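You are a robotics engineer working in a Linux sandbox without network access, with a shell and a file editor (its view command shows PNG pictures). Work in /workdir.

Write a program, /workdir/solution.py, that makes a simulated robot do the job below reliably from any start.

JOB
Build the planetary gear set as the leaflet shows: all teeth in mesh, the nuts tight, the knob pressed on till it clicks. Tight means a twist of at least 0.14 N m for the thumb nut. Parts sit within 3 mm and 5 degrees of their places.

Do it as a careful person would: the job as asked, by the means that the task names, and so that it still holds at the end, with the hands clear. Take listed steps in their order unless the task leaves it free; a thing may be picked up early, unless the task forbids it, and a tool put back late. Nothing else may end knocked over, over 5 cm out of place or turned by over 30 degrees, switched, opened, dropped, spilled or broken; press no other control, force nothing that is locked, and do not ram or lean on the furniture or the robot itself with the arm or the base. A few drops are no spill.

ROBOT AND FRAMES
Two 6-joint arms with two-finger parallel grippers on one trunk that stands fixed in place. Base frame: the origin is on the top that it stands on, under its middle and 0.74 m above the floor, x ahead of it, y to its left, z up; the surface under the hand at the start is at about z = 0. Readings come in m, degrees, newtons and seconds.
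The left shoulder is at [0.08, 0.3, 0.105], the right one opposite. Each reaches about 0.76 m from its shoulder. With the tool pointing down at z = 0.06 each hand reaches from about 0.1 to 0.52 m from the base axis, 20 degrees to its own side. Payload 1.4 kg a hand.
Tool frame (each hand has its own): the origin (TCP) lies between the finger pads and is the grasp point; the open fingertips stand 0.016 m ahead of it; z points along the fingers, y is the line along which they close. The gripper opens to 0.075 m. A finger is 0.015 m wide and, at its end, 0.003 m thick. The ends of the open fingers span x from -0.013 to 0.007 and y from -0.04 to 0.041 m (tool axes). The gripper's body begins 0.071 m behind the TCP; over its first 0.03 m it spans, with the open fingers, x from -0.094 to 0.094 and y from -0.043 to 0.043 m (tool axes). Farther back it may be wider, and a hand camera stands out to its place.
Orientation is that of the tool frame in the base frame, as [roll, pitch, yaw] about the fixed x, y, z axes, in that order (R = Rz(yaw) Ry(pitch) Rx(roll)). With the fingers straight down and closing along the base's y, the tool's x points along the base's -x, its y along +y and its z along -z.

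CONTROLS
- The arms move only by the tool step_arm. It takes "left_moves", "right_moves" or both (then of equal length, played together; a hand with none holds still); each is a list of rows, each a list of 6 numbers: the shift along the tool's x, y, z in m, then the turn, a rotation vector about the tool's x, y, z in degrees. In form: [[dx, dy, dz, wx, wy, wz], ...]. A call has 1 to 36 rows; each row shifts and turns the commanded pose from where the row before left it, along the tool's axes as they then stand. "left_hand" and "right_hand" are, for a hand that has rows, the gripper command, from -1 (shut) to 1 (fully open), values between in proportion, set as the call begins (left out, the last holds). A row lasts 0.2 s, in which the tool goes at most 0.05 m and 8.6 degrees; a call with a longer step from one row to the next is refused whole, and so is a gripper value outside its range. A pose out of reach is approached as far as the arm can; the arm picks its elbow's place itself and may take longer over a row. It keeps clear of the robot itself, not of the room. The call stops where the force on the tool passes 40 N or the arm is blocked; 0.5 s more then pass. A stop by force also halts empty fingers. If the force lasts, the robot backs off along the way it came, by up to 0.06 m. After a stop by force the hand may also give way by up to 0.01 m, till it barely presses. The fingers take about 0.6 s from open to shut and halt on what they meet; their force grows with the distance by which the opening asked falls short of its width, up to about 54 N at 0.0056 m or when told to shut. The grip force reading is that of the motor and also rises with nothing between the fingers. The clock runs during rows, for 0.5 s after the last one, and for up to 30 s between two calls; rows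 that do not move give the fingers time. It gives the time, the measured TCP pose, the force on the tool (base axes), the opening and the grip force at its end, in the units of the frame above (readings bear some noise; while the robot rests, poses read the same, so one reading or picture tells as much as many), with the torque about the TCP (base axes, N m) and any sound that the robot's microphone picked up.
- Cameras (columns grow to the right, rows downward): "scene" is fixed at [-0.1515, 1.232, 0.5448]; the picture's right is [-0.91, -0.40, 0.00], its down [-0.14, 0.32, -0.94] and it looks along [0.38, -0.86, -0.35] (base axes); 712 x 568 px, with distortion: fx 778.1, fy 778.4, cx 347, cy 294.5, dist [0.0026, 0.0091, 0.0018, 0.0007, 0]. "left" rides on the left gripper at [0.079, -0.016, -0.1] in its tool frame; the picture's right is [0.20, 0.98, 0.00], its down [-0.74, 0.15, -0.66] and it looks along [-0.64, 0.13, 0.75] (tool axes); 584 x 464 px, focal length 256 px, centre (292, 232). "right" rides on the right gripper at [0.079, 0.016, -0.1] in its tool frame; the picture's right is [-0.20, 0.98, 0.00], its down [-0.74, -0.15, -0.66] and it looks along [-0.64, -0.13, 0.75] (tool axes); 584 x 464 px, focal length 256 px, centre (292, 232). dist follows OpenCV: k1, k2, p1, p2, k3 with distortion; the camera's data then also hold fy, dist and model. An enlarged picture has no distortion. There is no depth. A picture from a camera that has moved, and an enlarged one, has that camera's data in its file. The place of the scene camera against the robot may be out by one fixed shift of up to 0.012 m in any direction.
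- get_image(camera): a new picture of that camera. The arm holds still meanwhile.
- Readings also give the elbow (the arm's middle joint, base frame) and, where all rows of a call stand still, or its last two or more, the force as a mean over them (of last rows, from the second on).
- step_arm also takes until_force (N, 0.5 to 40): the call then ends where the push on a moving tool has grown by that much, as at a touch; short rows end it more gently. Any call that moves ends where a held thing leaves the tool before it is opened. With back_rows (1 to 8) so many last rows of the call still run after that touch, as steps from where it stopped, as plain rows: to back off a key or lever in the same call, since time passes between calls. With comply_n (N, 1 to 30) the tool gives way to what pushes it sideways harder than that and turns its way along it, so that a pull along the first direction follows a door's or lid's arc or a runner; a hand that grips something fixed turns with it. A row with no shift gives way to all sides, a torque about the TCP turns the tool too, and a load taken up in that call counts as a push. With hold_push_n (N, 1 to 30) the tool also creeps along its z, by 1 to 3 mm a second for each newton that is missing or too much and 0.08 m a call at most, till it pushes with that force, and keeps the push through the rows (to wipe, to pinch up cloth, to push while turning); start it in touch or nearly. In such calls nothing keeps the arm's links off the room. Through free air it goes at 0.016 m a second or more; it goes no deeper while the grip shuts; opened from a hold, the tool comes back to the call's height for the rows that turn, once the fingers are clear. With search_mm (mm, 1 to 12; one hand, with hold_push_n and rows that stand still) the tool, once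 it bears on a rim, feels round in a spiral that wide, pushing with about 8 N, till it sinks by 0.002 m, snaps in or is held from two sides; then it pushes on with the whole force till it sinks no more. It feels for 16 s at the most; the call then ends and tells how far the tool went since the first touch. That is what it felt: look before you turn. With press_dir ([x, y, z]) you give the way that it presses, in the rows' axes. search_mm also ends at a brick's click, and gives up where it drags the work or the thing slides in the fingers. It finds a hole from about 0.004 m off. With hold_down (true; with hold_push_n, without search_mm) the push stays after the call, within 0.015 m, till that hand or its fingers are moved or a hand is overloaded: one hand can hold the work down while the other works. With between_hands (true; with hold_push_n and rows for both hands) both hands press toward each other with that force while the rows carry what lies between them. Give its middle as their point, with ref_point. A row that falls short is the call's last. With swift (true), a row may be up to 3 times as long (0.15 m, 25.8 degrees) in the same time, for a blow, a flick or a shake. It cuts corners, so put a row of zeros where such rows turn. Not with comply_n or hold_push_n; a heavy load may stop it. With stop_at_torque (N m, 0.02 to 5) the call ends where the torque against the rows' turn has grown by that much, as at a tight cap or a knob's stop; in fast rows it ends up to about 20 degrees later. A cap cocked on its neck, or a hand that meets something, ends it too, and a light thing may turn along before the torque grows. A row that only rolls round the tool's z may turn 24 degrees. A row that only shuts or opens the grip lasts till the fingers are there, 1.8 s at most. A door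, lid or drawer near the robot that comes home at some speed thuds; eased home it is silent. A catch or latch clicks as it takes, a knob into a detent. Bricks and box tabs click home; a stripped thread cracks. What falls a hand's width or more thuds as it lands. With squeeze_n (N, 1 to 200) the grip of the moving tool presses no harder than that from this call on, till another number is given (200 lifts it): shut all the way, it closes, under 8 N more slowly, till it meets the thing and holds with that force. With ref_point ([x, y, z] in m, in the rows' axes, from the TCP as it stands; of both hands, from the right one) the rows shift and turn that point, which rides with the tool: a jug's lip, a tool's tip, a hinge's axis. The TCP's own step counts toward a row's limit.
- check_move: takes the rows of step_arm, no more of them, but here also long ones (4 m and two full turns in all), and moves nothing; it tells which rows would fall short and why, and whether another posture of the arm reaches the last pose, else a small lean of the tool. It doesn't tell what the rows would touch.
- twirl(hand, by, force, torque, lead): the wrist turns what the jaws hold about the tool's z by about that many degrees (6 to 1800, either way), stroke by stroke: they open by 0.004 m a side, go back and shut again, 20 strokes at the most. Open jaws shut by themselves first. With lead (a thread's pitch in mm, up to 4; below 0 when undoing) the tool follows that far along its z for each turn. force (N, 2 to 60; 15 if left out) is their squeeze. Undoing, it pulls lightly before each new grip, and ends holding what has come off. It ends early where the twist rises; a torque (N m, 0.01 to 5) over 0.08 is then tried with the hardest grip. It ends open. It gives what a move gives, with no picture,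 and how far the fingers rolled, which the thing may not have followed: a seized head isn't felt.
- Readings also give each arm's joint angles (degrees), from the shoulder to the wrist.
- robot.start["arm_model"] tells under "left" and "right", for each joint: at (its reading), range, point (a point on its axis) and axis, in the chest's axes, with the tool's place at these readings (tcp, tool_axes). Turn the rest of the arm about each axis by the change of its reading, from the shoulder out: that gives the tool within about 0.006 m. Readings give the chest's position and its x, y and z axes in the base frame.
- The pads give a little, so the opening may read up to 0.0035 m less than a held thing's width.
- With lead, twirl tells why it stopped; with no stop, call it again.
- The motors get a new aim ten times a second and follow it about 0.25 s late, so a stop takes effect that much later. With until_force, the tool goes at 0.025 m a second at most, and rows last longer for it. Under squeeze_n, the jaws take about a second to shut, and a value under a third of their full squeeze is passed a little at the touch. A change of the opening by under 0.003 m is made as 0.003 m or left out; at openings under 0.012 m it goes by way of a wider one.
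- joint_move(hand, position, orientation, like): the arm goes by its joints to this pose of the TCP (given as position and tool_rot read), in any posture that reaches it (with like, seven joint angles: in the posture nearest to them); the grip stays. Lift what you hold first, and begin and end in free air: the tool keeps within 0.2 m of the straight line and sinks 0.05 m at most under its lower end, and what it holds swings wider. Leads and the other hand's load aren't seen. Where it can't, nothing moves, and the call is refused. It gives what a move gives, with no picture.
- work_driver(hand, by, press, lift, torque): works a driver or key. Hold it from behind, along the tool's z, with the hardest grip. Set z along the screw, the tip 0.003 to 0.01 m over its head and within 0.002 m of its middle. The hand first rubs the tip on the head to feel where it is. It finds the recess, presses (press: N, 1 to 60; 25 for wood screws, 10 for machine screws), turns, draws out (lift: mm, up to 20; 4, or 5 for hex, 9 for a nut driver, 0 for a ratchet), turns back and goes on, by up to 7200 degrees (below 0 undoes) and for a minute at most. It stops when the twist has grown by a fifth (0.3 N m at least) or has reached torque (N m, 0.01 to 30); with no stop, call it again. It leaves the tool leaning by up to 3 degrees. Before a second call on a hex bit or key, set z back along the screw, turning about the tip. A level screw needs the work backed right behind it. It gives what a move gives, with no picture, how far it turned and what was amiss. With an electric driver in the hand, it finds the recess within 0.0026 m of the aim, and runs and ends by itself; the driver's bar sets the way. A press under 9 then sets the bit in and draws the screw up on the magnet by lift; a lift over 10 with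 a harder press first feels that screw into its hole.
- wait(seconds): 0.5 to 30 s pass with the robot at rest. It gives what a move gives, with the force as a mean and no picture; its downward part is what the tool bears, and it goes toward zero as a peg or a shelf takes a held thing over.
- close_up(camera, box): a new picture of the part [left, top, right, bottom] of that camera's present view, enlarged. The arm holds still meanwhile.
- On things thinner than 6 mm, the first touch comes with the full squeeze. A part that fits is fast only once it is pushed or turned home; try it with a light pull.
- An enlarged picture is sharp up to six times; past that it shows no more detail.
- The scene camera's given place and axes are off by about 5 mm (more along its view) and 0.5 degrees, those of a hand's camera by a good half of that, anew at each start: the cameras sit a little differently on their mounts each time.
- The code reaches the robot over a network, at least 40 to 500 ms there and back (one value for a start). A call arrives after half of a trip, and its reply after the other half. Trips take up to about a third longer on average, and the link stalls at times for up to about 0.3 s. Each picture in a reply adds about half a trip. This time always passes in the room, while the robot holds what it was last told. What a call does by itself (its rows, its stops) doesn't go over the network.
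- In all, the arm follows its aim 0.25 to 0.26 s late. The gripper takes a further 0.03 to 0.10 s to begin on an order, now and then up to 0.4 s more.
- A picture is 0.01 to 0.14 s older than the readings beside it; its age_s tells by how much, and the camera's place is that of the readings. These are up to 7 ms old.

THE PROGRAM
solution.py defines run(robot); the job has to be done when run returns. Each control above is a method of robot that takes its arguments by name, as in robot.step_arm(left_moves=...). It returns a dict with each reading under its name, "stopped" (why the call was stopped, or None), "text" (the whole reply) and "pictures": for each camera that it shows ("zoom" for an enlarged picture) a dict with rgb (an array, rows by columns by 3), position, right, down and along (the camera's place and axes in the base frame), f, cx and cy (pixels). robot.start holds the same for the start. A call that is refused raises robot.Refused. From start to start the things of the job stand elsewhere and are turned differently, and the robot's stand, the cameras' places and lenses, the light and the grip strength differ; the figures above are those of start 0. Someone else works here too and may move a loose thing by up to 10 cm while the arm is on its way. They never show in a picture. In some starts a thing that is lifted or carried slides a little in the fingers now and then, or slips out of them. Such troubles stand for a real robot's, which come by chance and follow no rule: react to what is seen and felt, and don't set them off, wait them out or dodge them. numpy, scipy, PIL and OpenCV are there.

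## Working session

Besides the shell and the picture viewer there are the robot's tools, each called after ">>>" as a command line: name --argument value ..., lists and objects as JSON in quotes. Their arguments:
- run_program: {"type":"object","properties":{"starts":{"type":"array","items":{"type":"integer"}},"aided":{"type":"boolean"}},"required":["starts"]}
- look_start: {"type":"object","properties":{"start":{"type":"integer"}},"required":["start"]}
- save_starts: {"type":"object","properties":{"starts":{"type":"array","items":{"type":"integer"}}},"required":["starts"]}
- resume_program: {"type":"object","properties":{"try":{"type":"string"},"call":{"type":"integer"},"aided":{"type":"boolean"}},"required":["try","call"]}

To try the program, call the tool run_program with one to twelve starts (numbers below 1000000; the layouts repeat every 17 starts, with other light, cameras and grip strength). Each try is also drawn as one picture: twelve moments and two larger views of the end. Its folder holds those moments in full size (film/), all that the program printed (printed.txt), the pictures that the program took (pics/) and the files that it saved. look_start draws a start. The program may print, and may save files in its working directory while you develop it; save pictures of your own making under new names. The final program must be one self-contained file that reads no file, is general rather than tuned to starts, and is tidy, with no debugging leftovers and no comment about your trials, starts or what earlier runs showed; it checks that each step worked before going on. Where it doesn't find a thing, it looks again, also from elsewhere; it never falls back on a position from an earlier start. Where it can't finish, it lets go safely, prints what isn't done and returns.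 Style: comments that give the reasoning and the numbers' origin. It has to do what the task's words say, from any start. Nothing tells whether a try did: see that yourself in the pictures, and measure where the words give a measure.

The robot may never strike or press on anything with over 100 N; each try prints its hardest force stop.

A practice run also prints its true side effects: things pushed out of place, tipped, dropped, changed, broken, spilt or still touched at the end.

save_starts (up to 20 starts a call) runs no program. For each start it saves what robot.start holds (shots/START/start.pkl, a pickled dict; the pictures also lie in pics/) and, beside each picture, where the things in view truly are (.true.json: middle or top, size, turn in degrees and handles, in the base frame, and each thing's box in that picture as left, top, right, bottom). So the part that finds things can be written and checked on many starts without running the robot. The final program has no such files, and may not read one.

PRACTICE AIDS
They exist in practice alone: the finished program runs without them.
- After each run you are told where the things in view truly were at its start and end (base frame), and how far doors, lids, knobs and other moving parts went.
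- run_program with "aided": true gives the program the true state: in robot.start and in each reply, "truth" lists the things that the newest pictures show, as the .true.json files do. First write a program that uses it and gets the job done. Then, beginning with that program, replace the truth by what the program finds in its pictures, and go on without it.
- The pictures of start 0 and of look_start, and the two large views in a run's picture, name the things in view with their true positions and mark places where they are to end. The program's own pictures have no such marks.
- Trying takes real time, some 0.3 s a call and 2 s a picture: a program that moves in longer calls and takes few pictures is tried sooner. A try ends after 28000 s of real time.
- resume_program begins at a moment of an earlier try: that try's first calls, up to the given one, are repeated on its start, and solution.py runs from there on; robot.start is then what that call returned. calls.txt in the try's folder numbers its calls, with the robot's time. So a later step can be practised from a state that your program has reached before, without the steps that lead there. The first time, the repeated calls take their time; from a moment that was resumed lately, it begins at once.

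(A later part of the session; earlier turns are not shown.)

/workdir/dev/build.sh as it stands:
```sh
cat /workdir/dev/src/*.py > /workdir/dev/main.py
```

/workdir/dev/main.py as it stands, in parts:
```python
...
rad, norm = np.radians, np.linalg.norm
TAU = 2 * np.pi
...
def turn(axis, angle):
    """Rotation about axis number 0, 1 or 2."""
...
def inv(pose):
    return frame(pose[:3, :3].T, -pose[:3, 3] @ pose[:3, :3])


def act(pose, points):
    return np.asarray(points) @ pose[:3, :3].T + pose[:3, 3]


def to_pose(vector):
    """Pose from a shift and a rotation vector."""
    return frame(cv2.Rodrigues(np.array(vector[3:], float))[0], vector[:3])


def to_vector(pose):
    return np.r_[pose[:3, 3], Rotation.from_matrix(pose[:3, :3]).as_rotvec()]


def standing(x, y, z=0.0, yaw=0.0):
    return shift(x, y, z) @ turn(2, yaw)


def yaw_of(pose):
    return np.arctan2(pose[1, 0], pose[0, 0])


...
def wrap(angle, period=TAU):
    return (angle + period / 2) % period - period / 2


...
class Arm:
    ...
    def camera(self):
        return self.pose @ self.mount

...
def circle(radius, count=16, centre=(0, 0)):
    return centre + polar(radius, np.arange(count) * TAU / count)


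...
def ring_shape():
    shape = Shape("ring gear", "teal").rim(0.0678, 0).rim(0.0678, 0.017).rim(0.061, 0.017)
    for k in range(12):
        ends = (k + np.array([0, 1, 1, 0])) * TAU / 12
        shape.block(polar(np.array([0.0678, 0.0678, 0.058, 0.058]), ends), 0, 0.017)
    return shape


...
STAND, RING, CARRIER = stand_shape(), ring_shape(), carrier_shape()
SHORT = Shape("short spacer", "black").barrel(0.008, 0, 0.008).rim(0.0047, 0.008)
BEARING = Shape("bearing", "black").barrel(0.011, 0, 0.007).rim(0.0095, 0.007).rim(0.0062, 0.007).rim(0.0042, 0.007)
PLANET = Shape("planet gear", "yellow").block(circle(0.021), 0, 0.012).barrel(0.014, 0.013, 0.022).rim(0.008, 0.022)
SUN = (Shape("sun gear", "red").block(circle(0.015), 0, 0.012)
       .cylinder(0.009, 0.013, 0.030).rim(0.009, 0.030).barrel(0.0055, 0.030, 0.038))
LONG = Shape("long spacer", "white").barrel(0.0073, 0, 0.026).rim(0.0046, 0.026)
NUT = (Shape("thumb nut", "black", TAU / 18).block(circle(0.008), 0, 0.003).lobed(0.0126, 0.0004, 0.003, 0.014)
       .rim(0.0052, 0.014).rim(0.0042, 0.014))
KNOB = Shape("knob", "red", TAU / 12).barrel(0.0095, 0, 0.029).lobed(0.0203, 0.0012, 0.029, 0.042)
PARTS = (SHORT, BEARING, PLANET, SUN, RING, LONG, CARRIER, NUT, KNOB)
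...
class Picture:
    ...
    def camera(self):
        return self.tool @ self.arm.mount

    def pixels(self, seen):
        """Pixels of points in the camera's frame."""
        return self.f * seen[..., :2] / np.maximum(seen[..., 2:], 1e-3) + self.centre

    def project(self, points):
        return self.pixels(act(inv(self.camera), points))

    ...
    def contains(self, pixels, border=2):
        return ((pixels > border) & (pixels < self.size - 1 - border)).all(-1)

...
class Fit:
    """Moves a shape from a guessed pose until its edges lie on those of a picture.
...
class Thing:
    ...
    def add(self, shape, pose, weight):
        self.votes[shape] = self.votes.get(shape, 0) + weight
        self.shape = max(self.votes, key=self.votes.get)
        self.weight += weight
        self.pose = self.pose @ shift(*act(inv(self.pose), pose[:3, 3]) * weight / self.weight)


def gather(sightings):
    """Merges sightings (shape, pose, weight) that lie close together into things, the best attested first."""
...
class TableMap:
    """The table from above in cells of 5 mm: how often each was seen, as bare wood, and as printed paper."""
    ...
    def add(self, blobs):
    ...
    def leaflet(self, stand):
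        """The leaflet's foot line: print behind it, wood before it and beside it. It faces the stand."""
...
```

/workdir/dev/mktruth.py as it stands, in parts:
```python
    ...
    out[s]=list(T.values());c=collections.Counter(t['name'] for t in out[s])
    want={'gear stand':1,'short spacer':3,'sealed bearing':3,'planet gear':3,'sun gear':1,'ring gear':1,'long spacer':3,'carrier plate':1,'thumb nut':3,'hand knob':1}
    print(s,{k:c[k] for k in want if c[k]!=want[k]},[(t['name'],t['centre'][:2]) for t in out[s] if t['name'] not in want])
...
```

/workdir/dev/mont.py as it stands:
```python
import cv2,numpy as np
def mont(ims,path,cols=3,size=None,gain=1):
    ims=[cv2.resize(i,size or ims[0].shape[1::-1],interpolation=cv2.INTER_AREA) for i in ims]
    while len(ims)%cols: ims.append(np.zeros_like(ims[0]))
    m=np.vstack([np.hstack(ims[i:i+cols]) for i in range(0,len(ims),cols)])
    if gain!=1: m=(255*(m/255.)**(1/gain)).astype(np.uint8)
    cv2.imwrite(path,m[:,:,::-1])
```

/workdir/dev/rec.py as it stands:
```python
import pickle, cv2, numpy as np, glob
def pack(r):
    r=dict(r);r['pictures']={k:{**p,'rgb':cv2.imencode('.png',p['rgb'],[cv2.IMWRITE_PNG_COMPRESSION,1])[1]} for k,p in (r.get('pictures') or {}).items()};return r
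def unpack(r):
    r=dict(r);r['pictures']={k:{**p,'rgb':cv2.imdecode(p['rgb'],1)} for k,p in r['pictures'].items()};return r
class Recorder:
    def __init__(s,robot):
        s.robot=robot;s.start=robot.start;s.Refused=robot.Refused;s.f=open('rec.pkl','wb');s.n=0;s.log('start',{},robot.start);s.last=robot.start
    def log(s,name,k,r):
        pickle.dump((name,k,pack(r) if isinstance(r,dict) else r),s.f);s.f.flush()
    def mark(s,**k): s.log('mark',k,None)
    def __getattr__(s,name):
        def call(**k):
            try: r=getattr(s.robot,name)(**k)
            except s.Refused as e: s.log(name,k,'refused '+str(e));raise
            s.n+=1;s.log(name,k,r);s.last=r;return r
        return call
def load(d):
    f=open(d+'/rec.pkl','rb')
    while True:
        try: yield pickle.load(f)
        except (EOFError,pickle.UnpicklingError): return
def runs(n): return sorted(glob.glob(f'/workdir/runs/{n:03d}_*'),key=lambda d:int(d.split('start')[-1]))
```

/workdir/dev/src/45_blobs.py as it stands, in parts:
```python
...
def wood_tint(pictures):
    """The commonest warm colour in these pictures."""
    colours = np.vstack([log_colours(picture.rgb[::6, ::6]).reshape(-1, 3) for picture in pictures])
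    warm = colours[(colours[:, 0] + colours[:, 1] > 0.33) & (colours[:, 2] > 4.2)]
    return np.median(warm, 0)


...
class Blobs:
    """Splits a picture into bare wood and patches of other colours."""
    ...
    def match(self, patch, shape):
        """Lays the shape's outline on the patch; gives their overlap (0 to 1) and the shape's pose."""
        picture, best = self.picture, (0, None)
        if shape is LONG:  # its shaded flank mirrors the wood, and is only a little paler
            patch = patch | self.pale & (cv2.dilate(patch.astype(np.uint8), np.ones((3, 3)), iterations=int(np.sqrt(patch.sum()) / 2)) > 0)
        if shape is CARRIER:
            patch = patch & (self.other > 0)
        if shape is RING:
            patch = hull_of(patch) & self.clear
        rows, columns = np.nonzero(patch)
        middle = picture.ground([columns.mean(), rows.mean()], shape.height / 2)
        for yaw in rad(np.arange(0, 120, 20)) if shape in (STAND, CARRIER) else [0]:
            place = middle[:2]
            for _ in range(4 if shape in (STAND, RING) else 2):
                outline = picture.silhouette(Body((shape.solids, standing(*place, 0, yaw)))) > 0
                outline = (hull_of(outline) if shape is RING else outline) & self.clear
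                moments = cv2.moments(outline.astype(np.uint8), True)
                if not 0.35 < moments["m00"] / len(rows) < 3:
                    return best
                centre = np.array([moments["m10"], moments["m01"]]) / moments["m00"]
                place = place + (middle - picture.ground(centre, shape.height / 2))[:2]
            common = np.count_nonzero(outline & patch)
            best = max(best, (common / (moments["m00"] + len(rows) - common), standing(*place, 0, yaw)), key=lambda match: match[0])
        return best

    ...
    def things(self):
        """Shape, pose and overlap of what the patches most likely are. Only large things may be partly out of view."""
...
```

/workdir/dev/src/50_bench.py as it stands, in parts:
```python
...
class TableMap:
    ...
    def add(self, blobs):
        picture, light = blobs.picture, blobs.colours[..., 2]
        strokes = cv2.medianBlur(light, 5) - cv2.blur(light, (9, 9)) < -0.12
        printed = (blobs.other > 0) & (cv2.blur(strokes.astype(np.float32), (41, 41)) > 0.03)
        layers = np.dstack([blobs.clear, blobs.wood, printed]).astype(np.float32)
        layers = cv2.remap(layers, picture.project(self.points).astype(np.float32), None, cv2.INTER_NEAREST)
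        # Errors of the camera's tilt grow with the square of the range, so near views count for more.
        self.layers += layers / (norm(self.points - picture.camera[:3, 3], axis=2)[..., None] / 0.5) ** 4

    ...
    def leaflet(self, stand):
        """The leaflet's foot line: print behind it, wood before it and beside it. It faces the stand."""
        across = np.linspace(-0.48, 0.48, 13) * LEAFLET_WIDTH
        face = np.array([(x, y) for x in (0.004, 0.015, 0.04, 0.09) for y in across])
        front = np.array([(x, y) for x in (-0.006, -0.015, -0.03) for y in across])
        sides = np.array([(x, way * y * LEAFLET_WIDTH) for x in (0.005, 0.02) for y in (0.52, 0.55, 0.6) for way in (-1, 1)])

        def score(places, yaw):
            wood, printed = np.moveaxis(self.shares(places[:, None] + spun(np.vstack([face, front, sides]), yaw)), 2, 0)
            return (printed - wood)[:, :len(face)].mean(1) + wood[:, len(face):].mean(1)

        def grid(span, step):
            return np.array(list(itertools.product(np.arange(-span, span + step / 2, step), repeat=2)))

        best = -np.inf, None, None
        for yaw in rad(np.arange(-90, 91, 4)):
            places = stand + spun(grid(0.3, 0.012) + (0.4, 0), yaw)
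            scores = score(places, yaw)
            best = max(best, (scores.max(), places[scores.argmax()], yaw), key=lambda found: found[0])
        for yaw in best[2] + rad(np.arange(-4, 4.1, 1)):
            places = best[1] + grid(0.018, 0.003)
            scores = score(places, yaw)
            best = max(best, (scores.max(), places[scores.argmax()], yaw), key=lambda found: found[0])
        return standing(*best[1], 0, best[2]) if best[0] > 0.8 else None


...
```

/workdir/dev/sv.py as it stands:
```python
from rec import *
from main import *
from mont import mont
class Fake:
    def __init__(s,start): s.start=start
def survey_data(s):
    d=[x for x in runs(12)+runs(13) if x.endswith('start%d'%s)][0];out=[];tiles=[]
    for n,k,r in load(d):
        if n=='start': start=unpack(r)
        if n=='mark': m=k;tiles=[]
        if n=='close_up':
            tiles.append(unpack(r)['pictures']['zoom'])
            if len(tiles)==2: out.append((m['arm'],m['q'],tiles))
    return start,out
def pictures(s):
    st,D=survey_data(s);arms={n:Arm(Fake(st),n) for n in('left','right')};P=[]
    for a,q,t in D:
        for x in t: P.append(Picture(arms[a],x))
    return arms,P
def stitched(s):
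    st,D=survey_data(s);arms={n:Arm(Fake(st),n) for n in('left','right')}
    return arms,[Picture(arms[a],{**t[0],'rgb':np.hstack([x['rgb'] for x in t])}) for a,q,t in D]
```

View /workdir/dev/a.png

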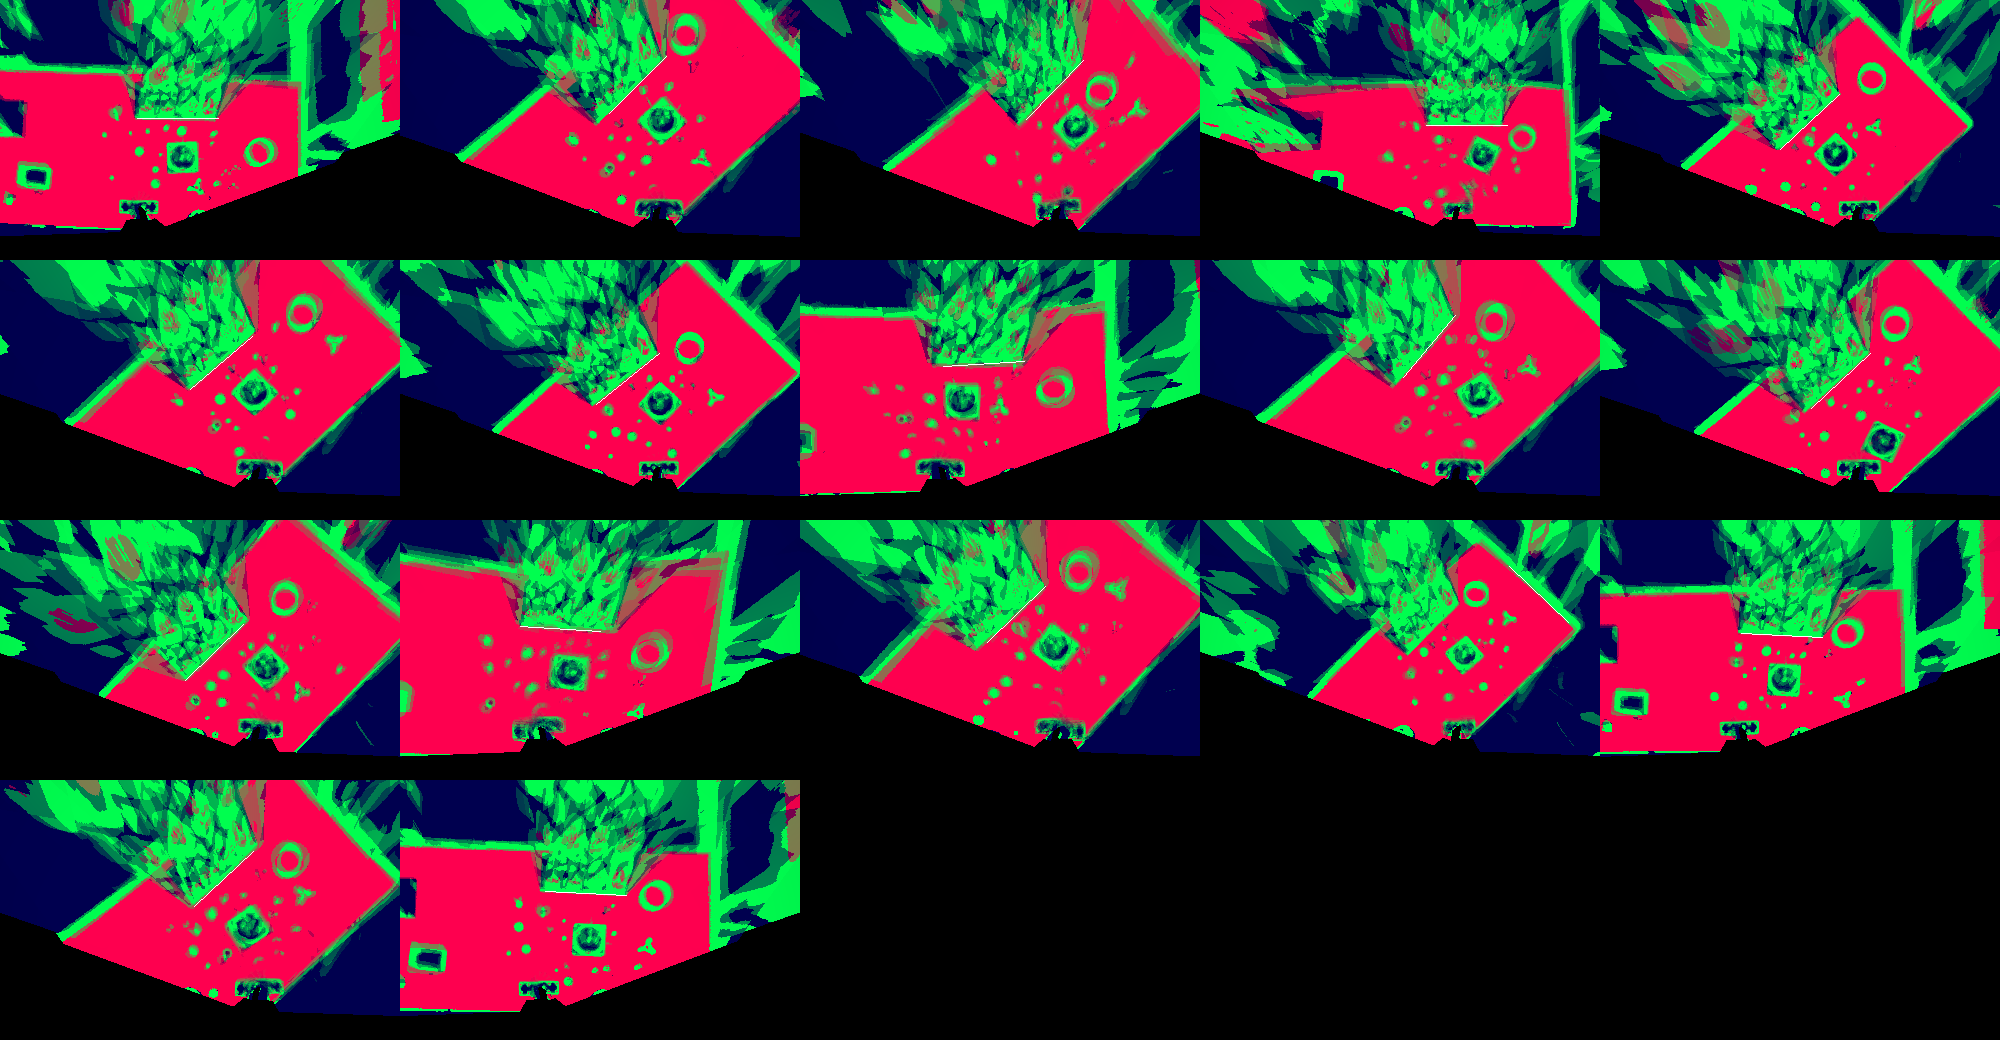

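```bash
cd /workdir/dev; python3 - <<'E'
s=open('src/50_bench.py').read()
s=s.replace('''        printed = (blobs.other > 0) & (cv2.blur(strokes.astype(np.float32), (41, 41)) > 0.03)
''','''        paper = (blobs.other > 0) & (light > -0.7) & (blobs.colours[..., :2].sum(2) > -0.6)
        printed = paper & (cv2.blur((strokes & ~blobs.wood).astype(np.float32), (41, 41)) > 0.03)
''')
s=s.replace('''            return (printed - wood)[:, :len(face)].mean(1) + wood[:, len(face):].mean(1)''',
'''            behind, before, beside = np.split(wood, np.cumsum([len(face), len(front)]), axis=1)
            return printed[:, :len(face)].mean(1) - behind.mean(1) + before.mean(1) + beside.mean(1)''')
s=s.replace('if best[0] > 0.8 else','if best[0] > 1.6 else').replace("        return standing(*best[1], 0, best[2]) if","        self.score = best[0]\n        return standing(*best[1], 0, best[2]) if")
open('src/50_bench.py','w').write(s)
s=open('src/45_blobs.py').read()
s=s.replace("for yaw in rad(np.arange(0, 120, 20)) if shape in (STAND, CARRIER) else [0]:","for yaw in {STAND: rad(np.arange(0, 90, 10)), CARRIER: rad(np.arange(0, 120, 12))}.get(shape, [0]):")
open('src/45_blobs.py','w').write(s)
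E
cat > src/55_calib.py <<'E'

# ---------------------------------------------------------------- calibration
# The hands lie some degrees from where they are read. Constant errors of the joint readings and a small
# skew of the hand explain that to about 0.8 mm and 0.25 degrees; views of the stand reveal them.

LOOSE = (0.02, 0.02, 0.04, 0.06, 0.06, 0.15)  # doubt about a pose seen with an uncalibrated arm


def calibrate(arms, fits):
    """Sets the arms' errors so that all these fits of the stand agree, and gives the stand's pose."""
    first = standing(*fits[0].pose[:2, 3], 0, yaw_of(fits[0].pose))
    floor = np.diag(np.square([0.0008] * 3 + [0.004] * 3))
    weights = [np.linalg.cholesky(np.linalg.inv(4 * np.linalg.inv(fit.information + np.eye(6)) + floor)).T for fit in fits]
    doubt = np.tile([0.035] * 6 + [0.002] * 3 + [0.007] * 3, len(arms))

    def misses(x):
        for arm, errors in zip(arms, x[3:].reshape(-1, 12)):
            arm.offset, arm.skew = errors[:6], to_pose(errors[6:])
        view = inv(first @ standing(x[0], x[1], 0, x[2]))
        return np.concatenate([weight @ to_vector(view @ fit.pose) for weight, fit in zip(weights, fits)] + [x[3:] / doubt])

    start = np.concatenate([np.zeros(3)] + [np.r_[arm.offset, to_vector(arm.skew)] for arm in arms])
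    x = least_squares(misses, start, x_scale=0.01, loss="soft_l1", f_scale=2, max_nfev=15).x
    calibrate.misses = misses(x)
    return first @ standing(x[0], x[1], 0, x[2])


def fit_stand_anyhow(picture, pose, cover=()):
    """The square plate leaves four ways for the posts to stand: all are fitted, the best first."""
    fits = [Fit(picture, STAND, pose @ turn(2, k * TAU / 4), LOOSE, cover, reach=0.02) for k in range(4)]
    fits = [Fit(picture, STAND, fit.pose, LOOSE, cover, reach=0.005) for fit in fits]
    return sorted(fits, key=lambda fit: -fit.quality)

E
sh build.sh
cat >> sv.py <<'E'
def draw(fit,scale=1,im=None):
    p=fit.picture;im=cv2.resize(p.rgb,None,fx=scale,fy=scale,interpolation=cv2.INTER_CUBIC) if im is None else im
    if fit.count:
      for u,w in zip(p.pixels(act(fit.seen,fit.points)),fit.support):
        cv2.circle(im,tuple(np.round(((u+.5)*scale-.5)*16).astype(int).tolist()),16,(0,255,0) if w>0.5 else (255,0,255),-1,cv2.LINE_AA,4)
    return im
np.set_printoptions(precision=3,suppress=True,linewidth=170)
E
cat > t.py <<'E'
from sv import *
import time,sys
ims=[];TR=pickle.load(open('truth.pkl','rb'));cal={}
for s in range(17):
    arms,P=stitched(s);tint={n:wood_tint([p for p in P if p.arm.name==n]) for n in arms};t0=time.time()
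    tr=[t for t in TR[s] if t['name']=='gear stand'][0];fits=[];o=[]
    for p in P:
        for sh,pose,ov in Blobs(p,tint[p.arm.name]).things():
            if sh is STAND:
                F=fit_stand_anyhow(p,pose);f=F[0];e=np.degrees(wrap(yaw_of(f.pose)-rad(tr['yaw'])))
                o.append('%s%d/%d%s'%(p.arm.name[0],f.quality*100,F[1].quality*100,'' if abs(e)<10 else 'X' if norm(pose[:2,3]-tr['centre'][:2])<.1 else 'o'))
                if abs(e)<10 and f.quality>0.6: fits.append(f)
    print(s,' '.join(o),round(time.time()-t0,1),end=' ');t0=time.time()
    st=calibrate(list(arms.values()),fits);m=calibrate.misses[:6*len(fits)]
    print('err',(st[:2,3]-tr['centre'][:2]),'rms',m.std().round(2),round(time.time()-t0,1))
    cal[s]={n:(a.offset,a.skew) for n,a in arms.items()}
pickle.dump(cal,open('cal.pkl','wb'))
E
time python3 t.py
```

```text
0 l35/31 l29/27o l91/61 l91/57 l93/63 l90/58 l46/44o l25/22o r87/68 r89/63 r88/69 r87/58 5.0 err [ 0.001 -0.004] rms 0.45 0.3
1 l90/60 l85/62 l87/47 r87/75 r90/62 r88/58 r86/63 r88/57 4.0 err [-0.015 -0.012] rms 0.37 0.2
2 l12/10o l24/20o r90/62 r91/60 r85/61 r87/56 r81/59 3.9 err [-0.005  0.   ] rms 0.8 0.2
3 l45/36o l30/26o l31/30o l18/18o l15/14o l90/61 l24/22o l20/19o l39/32o l16/15o r93/63 r90/57 r23/23o r94/60 r89/59 5.9 err [0.022 0.008] rms 0.3 0.2
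4 l88/63 l90/60 l50/48X r92/61 r89/59 r88/50 r90/70 r89/65 r90/61 4.7 err [-0.003  0.003] rms 0.48 0.3
5 l89/59 l82/57 l84/47 r92/62 r92/60 r89/74 r92/62 r91/58 3.9 err [-0.009  0.001] rms 0.46 0.3
6 l90/64 l88/57 l35/33o r92/62 r88/57 r90/60 r91/58 3.7 err [-0.001 -0.002] rms 0.36 0.2
7 l31/27o l21/20o l88/75 l91/65 l89/60 l87/74 l93/63 l91/61 l28/26o r89/63 r89/65 r90/58 5.8 err [-0.01   0.007] rms 0.49 0.4
8 r90/58 r92/60 r84/61 r90/58 r92/52 4.2 err [-0.012  0.   ] rms 0.43 0.2
9 r87/70 r90/62 r89/58 r84/46 r88/59 r89/61 r83/49 4.3 err [-0.001  0.004] rms 0.64 0.2
10 l27/27o l9/7o r88/65 r91/60 r85/53 r92/56 r89/58 r94/53 4.9 err [-0.007  0.006] rms 0.41 0.2
11 l92/62 l93/61 l92/58 l93/62 l13/12o l93/62 l92/58 r88/58 r87/62 r89/56 4.8 err [-0.007 -0.004] rms 1.14 0.3
12 l88/56 l89/58 l91/46 r92/63 r91/59 r94/73 r91/62 r89/54 3.7 err [-0.015 -0.008] rms 0.41 0.3
13 l76/58 l47/46X r90/71 r92/64 r90/53 r89/68 r89/60 3.4 err [0.018 0.017] rms 0.28 0.2
14 l35/34o l26/26o l90/60 l93/61 l87/67 l92/59 l90/57 l28/26 r89/57 r86/66 r55/34 5.1 err [-0.009 -0.009] rms 0.38 0.3
15 l82/63 l87/61 r89/61 r92/59 r89/54 r88/56 r88/55 r90/56 4.9 err [-0.01  -0.009] rms 0.52 0.3
16 l32/31 l20/20o l89/61 l92/60 l89/64 l92/60 l90/57 l27/26o r85/69 r89/61 r87/64 r88/59 5.8 err [-0.005 -0.003] rms 0.64 0.3
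real	1m31.816s
user	1m31.692s
sys	0m0.521s
```

```bash
cd /workdir/dev; cat > evalsv.py <<'E'
from sv import *
import time,sys
ims=[];TR=pickle.load(open('truth.pkl','rb'));cal=pickle.load(open('cal.pkl','rb'));crops=[]
NM={'short spacer':SHORT,'sealed bearing':BEARING,'planet gear':PLANET,'sun gear':SUN,'ring gear':RING,'long spacer':LONG,'carrier plate':CARRIER,'thumb nut':NUT,'hand knob':KNOB,'gear stand':STAND}
for s in [int(a) for a in sys.argv[1:]] or range(17):
    arms,P=stitched(s);tint={n:wood_tint([p for p in P if p.arm.name==n]) for n in arms}
    for n,a in arms.items(): a.offset,a.skew=cal[s][n]
    M=TableMap();S=[]
    for p in P:
        B=Blobs(p,tint[p.arm.name]);M.add(B)
        S+=[(sh,pose,o**4*min(1,(0.45/norm(pose[:3,3]-p.camera[:3,3]))**4)) for sh,pose,o in B.things() if norm(pose[:2,3]-p.arm.base)<(0.85 if p.arm.offset.any() else .4)]
    T=gather(S);tr=[t for t in TR[s] if t['name']=='gear stand'][0];L=M.leaflet(np.array(tr['centre'][:2]))
    o=[]
    for sh in PARTS:
        n=3 if sh in(SHORT,BEARING,PLANET,LONG,NUT) else 1;C=[t for t in T if t.shape is sh]
        tt=[np.array(t['centre'][:2]) for t in TR[s] if NM[t['name']] is sh]
        miss=[x for x in tt if min([norm(x-c.place) for c in C[:n]]+[9])>0.045]
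        if miss or len(C)<n or len(C)>n and C[n].weight>0.25*C[n-1].weight or C[n-1].weight<0.15: o.append('%s %s miss%d'%(sh.name[:5],[round(float(c.weight),2) for c in C],len(miss)))
        for x in miss if sh is LONG else []:
            for p in sorted(P,key=lambda p:norm(p.camera[:2,3]-x)):
                u=p.project(np.r_[x,.01])
                if p.contains(u,50) and u[1]<360 and len(crops)<48:
                    B=Blobs(p,tint[p.arm.name]);u=u.astype(int);sl=np.s_[u[1]-48:u[1]+48,u[0]-48:u[0]+48];im=cv2.resize(p.rgb[sl],None,fx=2,fy=2)
                    cv2.drawContours(im,cv2.findContours(cv2.resize(B.other[sl],None,fx=2,fy=2),cv2.RETR_LIST,1)[0],-1,(0,255,0),1);cv2.putText(im,str(s),(5,20),0,.6,(0,0,255),2);crops.append(im)
    print(s,None if L is None else (L[:2,3].round(2).tolist(),round(np.degrees(yaw_of(L)))),round(float(M.score),2),'; '.join(o))
if crops: mont(crops,'a.png',10)
E
time python3 evalsv.py
```

```text
0 ([0.52, 0.12], 0) 2.35 
1 ([0.58, -0.18], 42) 2.19 long  [2.81, 2.13, 0.16, 0.14, 0.01] miss1
2 ([0.61, -0.26], 45) 2.05 short [2.56, 2.45, 1.35, 0.4, 0.38, 0.12, 0.08] miss0; plane [3.14, 2.07, 1.2, 0.05, 0.03] miss1
3 ([0.53, -0.31], 1) 2.34 
4 ([0.47, -0.02], 42) 2.07 beari [5.81, 2.26, 0.16] miss1
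5 ([0.55, -0.11], 42) 2.31 
6 ([0.5, -0.13], 40) 2.21 
7 ([0.53, 0.14], 0) 2.39 
8 ([0.6, -0.15], 49) 2.09 short [3.81, 3.4, 1.64, 0.44, 0.23, 0.21, 0.13] miss0; knob [3.09, 0.97] miss0
9 ([0.47, -0.18], 47) 1.95 beari [3.77, 3.51, 3.25, 1.85, 0.27, 0.1] miss0; long  [0.38] miss2
10 ([0.44, -0.11], 46) 2.1 short [6.88, 1.66, 0.78, 0.76] miss1; long  [0.7, 0.48] miss2; knob [2.24, 0.91] miss0
11 ([0.5, 0.19], -4) 2.34 
12 ([0.56, -0.12], 38) 2.34 
13 ([0.57, -0.09], 44) 2.07 carri [0.37] miss1
14 ([0.51, 0.07], -6) 2.41 
15 ([0.58, -0.15], 42) 2.34 long  [3.81, 2.13, 0.55, 0.18, 0.11] miss0
16 ([0.53, 0.09], -2) 2.43 
real	1m41.267s
user	1m39.868s
sys	0m1.288s
```

View /workdir/dev/a.png

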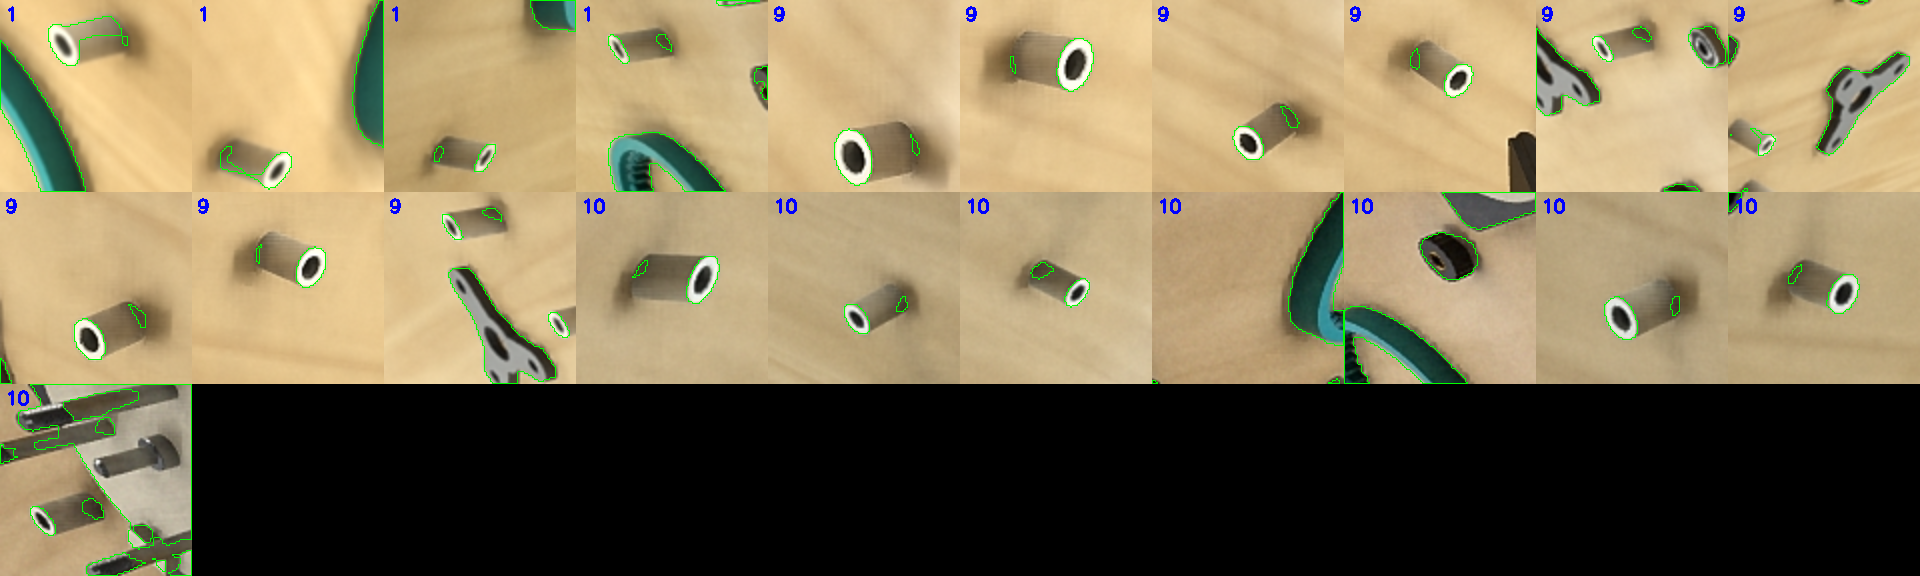

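```bash
cd /workdir/dev; ls -la . src; cat build.sh; cat src/10_math.py src/20_arm.py
```

```text
.:
total 55760
drwxr-xr-x 4 agent agent     4096 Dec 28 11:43 .
drwxr-xr-x 7 agent agent     4096 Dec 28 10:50 ..
drwxr-xr-x 2 agent agent     4096 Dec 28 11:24 __pycache__
-rw-r--r-- 1 agent agent   835456 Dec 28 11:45 a.png
-rw-r--r-- 1 agent agent  2221441 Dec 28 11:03 b.png
-rw-r--r-- 1 agent agent     4769 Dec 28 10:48 base.py
-rw-r--r-- 1 agent agent       49 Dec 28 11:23 build.sh
-rw-r--r-- 1 agent agent     8463 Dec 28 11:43 cal.pkl
-rw-r--r-- 1 agent agent  6567156 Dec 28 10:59 calib.pkl
-rw-r--r-- 1 agent agent     2080 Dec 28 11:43 evalsv.py
-rw-r--r-- 1 agent agent     4289 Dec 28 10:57 fit0.py
-rw-r--r-- 1 agent agent     2495 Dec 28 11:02 k3.py
-rw-r--r-- 1 agent agent      889 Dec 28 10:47 kin.py
-rw-r--r-- 1 agent agent     2205 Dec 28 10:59 kinerr.py
-rw-r--r-- 1 agent agent     2189 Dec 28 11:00 kinerr2.py
-rw-r--r-- 1 agent agent      289 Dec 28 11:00 kinerr_g.py
-rwxr-xr-x 1 agent agent       38 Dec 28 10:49 last.sh
-rw-r--r-- 1 agent agent  3667158 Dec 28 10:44 m0.png
-rw-r--r-- 1 agent agent  3184102 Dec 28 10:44 m12.png
-rw-r--r-- 1 agent agent  3495504 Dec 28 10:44 m6.png
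-rw-r--r-- 1 agent agent    41133 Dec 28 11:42 main.py
-rw-r--r-- 1 agent agent 36913502 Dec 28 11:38 maps.pkl
-rw-r--r-- 1 agent agent      959 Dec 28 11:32 mktruth.py
-rw-r--r-- 1 agent agent      390 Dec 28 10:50 mont.py
-rw-r--r-- 1 agent agent     1178 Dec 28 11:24 rec.py
drwxr-xr-x 2 agent agent     4096 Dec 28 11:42 src
-rw-r--r-- 1 agent agent     3561 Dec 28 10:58 standfit.py
-rw-r--r-- 1 agent agent      974 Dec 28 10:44 survey.py
-rw-r--r-- 1 agent agent     1302 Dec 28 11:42 sv.py
-rw-r--r-- 1 agent agent     1042 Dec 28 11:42 t.py
-rw-r--r-- 1 agent agent    41892 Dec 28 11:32 truth.pkl

src:
total 64
drwxr-xr-x 2 agent agent  4096 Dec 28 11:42 .
drwxr-xr-x 4 agent agent  4096 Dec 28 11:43 ..
-rw-r--r-- 1 agent agent  2139 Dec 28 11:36 10_math.py
-rw-r--r-- 1 agent agent  5506 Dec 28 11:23 20_arm.py
-rw-r--r-- 1 agent agent 10347 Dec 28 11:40 30_shapes.py
-rw-r--r-- 1 agent agent  8203 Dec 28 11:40 40_vision.py
-rw-r--r-- 1 agent agent  5957 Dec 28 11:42 45_blobs.py
-rw-r--r-- 1 agent agent  7141 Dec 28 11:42 50_bench.py
-rw-r--r-- 1 agent agent  1840 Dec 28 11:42 55_calib.py
cat /workdir/dev/src/*.py > /workdir/dev/main.py
import itertools

import cv2
import numpy as np
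from scipy.optimize import least_squares
from scipy.spatial import ConvexHull
from scipy.spatial.transform import Rotation

# ---------------------------------------------------------------- poses (4 x 4 matrices)

rad, norm = np.radians, np.linalg.norm
TAU = 2 * np.pi
UP = np.array([0.0, 0.0, 1.0])


def frame(rotation=np.eye(3), position=(0, 0, 0)):
    pose = np.eye(4)
    pose[:3, :3], pose[:3, 3] = rotation, position
    return pose


def shift(x, y, z):
    return frame(position=(x, y, z))


def turn(axis, angle):
    """Rotation about axis number 0, 1 or 2."""
    pose, i, j = np.eye(4), (axis + 1) % 3, (axis + 2) % 3
    pose[i, i] = pose[j, j] = np.cos(angle)
    pose[j, i] = np.sin(angle)
    pose[i, j] = -pose[j, i]
    return pose


def inv(pose):
    return frame(pose[:3, :3].T, -pose[:3, 3] @ pose[:3, :3])


def act(pose, points):
    return np.asarray(points) @ pose[:3, :3].T + pose[:3, 3]


def to_pose(vector):
    """Pose from a shift and a rotation vector."""
    return frame(cv2.Rodrigues(np.array(vector[3:], float))[0], vector[:3])


def to_vector(pose):
    return np.r_[pose[:3, 3], Rotation.from_matrix(pose[:3, :3]).as_rotvec()]


def standing(x, y, z=0.0, yaw=0.0):
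    return shift(x, y, z) @ turn(2, yaw)


def yaw_of(pose):
    return np.arctan2(pose[1, 0], pose[0, 0])


def lean_of(pose):
    """Angle between the z axis of the pose and the vertical."""
    return np.arccos(np.clip(pose[2, 2], -1, 1))


def bearing_of(vector):
    return np.arctan2(vector[1], vector[0])


def polar(radius, angle):
    return np.stack([radius * np.cos(angle), radius * np.sin(angle)], -1)


def wrap(angle, period=TAU):
    return (angle + period / 2) % period - period / 2


def between(start, end, share):
    return start @ to_pose(share * to_vector(inv(start) @ end))


def hand_pose(position, yaw, tilt=0.0):
    """Fingers down, the camera looking toward yaw; a tilt swings the fingers that way too, the pads staying upright."""
    return standing(*position, yaw) @ turn(1, np.pi - tilt)


class Trouble(Exception):
    """A step did not work out."""


# ---------------------------------------------------------------- the arms
# Link lengths and joint ranges are those of robot.start["arm_model"]; side is +1 for left, -1 for right.

UPPER_ARM, FOREARM, WRIST_LINK, HAND = 0.264, (0.245, 0.06), 0.074, (0.1663, -0.044)
RANGES = rad([[-148, 173], [-88, 118], [2, 175], [-88, 88], [2, 178], [-118, 118]])
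TIP = 0.016  # fingertips ahead of the TCP
FULL_OPENING = 0.075


def links(side, q):
    """Frames of shoulder, elbow, forearm end, wrist and tool."""
    shoulder = standing(0.06, 0.3 * side, 0.105, -side * q[0]) @ shift(0.02, 0, 0) @ turn(1, q[1])
    elbow = shoulder @ shift(0, 0, UPPER_ARM) @ turn(1, q[2] - np.pi / 2)
    end = elbow @ shift(FOREARM[0], 0, FOREARM[1]) @ turn(1, q[3])
    wrist = end @ shift(WRIST_LINK, 0, 0) @ turn(2, side * (q[4] - np.pi / 2))
    tool = wrist @ turn(0, -side * q[5]) @ shift(HAND[0], 0, HAND[1]) @ turn(1, np.pi / 2)
    return shoulder, elbow, end, wrist, tool


def forward(side, q):
    return links(side, q)[-1]


def inverse(side, tool):
    """Joint angles with the elbow up, or None beyond the stretched arm."""
    wrist = act(tool, (HAND[1], 0, -HAND[0])) - (0.06, 0.3 * side, 0.105)
    azimuth = bearing_of(wrist)
    hand = turn(2, -azimuth) @ tool @ turn(1, -np.pi / 2)
    pitch = wrap(np.arctan2(-hand[2, 0], hand[0, 0]) - np.pi / 2) + np.pi / 2
    out, up = norm(wrist[:2]) - 0.02 - WRIST_LINK * np.cos(pitch), wrist[2] + WRIST_LINK * np.sin(pitch)
    a, b, c = UPPER_ARM, np.hypot(*FOREARM), np.hypot(out, up)
    if not a - b < c < a + b:
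        return None
    q2 = np.arctan2(out, up) - np.arccos((a * a + c * c - b * b) / (2 * a * c))
    q3 = np.pi - np.arccos((a * a + b * b - c * c) / (2 * a * b)) + np.arctan2(FOREARM[1], FOREARM[0])
    return np.array([-side * azimuth, q2, q3, pitch - q2 - q3 + np.pi / 2,
                     np.pi / 2 + side * np.arcsin(np.clip(hand[1, 0], -1, 1)),
                     -side * np.arctan2(-hand[1, 2], hand[1, 1])])


def camera_frame(shot):
    axes = np.array([shot["right"], shot["down"], shot["along"]]).T
    return frame(Rotation.from_matrix(axes).as_matrix(), shot["position"])


class Arm:
    """One arm. Joint angles q are as read; poses are true ones, as far as the calibration knows them."""

    def __init__(self, robot, name):
        self.robot, self.name = robot, name
        self.side = 1 if name == "left" else -1
        self.base = np.array([0.06, 0.3 * self.side])
        self.offset, self.skew = np.zeros(6), np.eye(4)
        self.note(robot.start)
        self.given_mount = inv(forward(self.side, self.q)) @ camera_frame(robot.start["pictures"][name])
        self.mount = self.given_mount

    def note(self, reply):
        def reading(key):
            return reply[self.name + "_" + key]
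        rotation = Rotation.from_euler("xyz", reading("tool_rot"), degrees=True).as_matrix()
        self.q = inverse(self.side, frame(rotation, reading("position")))
        if self.q is None:
            self.q = rad(np.delete(reading("joint angles"), 2))
        self.width = reading("grip_width")
        self.force = np.array(reply.get(self.name + "_mean force", reading("force")))
        self.torque = np.array(reading("wrist_torque"))
        self.reply = reply
        return reply

    def pose_at(self, q):
        return forward(self.side, q + self.offset) @ self.skew

    @property
    def pose(self):
        return self.pose_at(self.q)

    @property
    def camera(self):
        return self.pose @ self.mount

    def joints(self, pose, spare=rad(3)):
        """Joint readings that give this pose, or None if a joint would come closer to its stop than spare."""
        q = inverse(self.side, pose @ inv(self.skew))
        if q is None:
            return None
        q = q - self.offset
        return q if np.all((q > RANGES[:, 0] + spare) & (q < RANGES[:, 1] - spare)) else None

    def command(self, q):
        """The commanded pose under which the soft arm comes to rest at q."""
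        return forward(self.side, q)

    def step(self, rows, opening=None, **options):
        options[self.name + "_moves"] = np.array(rows, float).tolist()
        if opening is not None:
            options[self.name + "_hand"] = float(np.clip(2 * opening / FULL_OPENING - 1, -1, 1))
        return self.note(self.robot.step_arm(**options))

    def rows(self, path, stride):
        """Rows along straight joint-space legs, none longer than stride or 8 degrees."""
        rows, start = [], self.q
        for end in path:
            count = 1
            while True:
                poses = [self.command(start + (end - start) * k / count) for k in range(count + 1)]
                leg = [to_vector(inv(a) @ b) for a, b in zip(poses, poses[1:])]
                excess = max(max(norm(row[:3]) / stride, norm(row[3:]) / rad(8)) for row in leg)
                if excess <= 1:
                    break
                count = max(count + 1, int(count * excess))
            rows += [np.r_[row[:3], np.degrees(row[3:])] for row in leg]
            start = end
        return rows

    def follow(self, path, stride=0.04, rest=0, **options):
        """Plays a path of joint angles, then rest still rows; tells why it was stopped, if it was."""
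        rows = self.rows(path, stride) + [np.zeros(6)] * rest
        for first in range(0, len(rows), 36):
            stopped = self.step(rows[first:first + 36], **options)["stopped"]
            if stopped:
                return stopped
        return None
```

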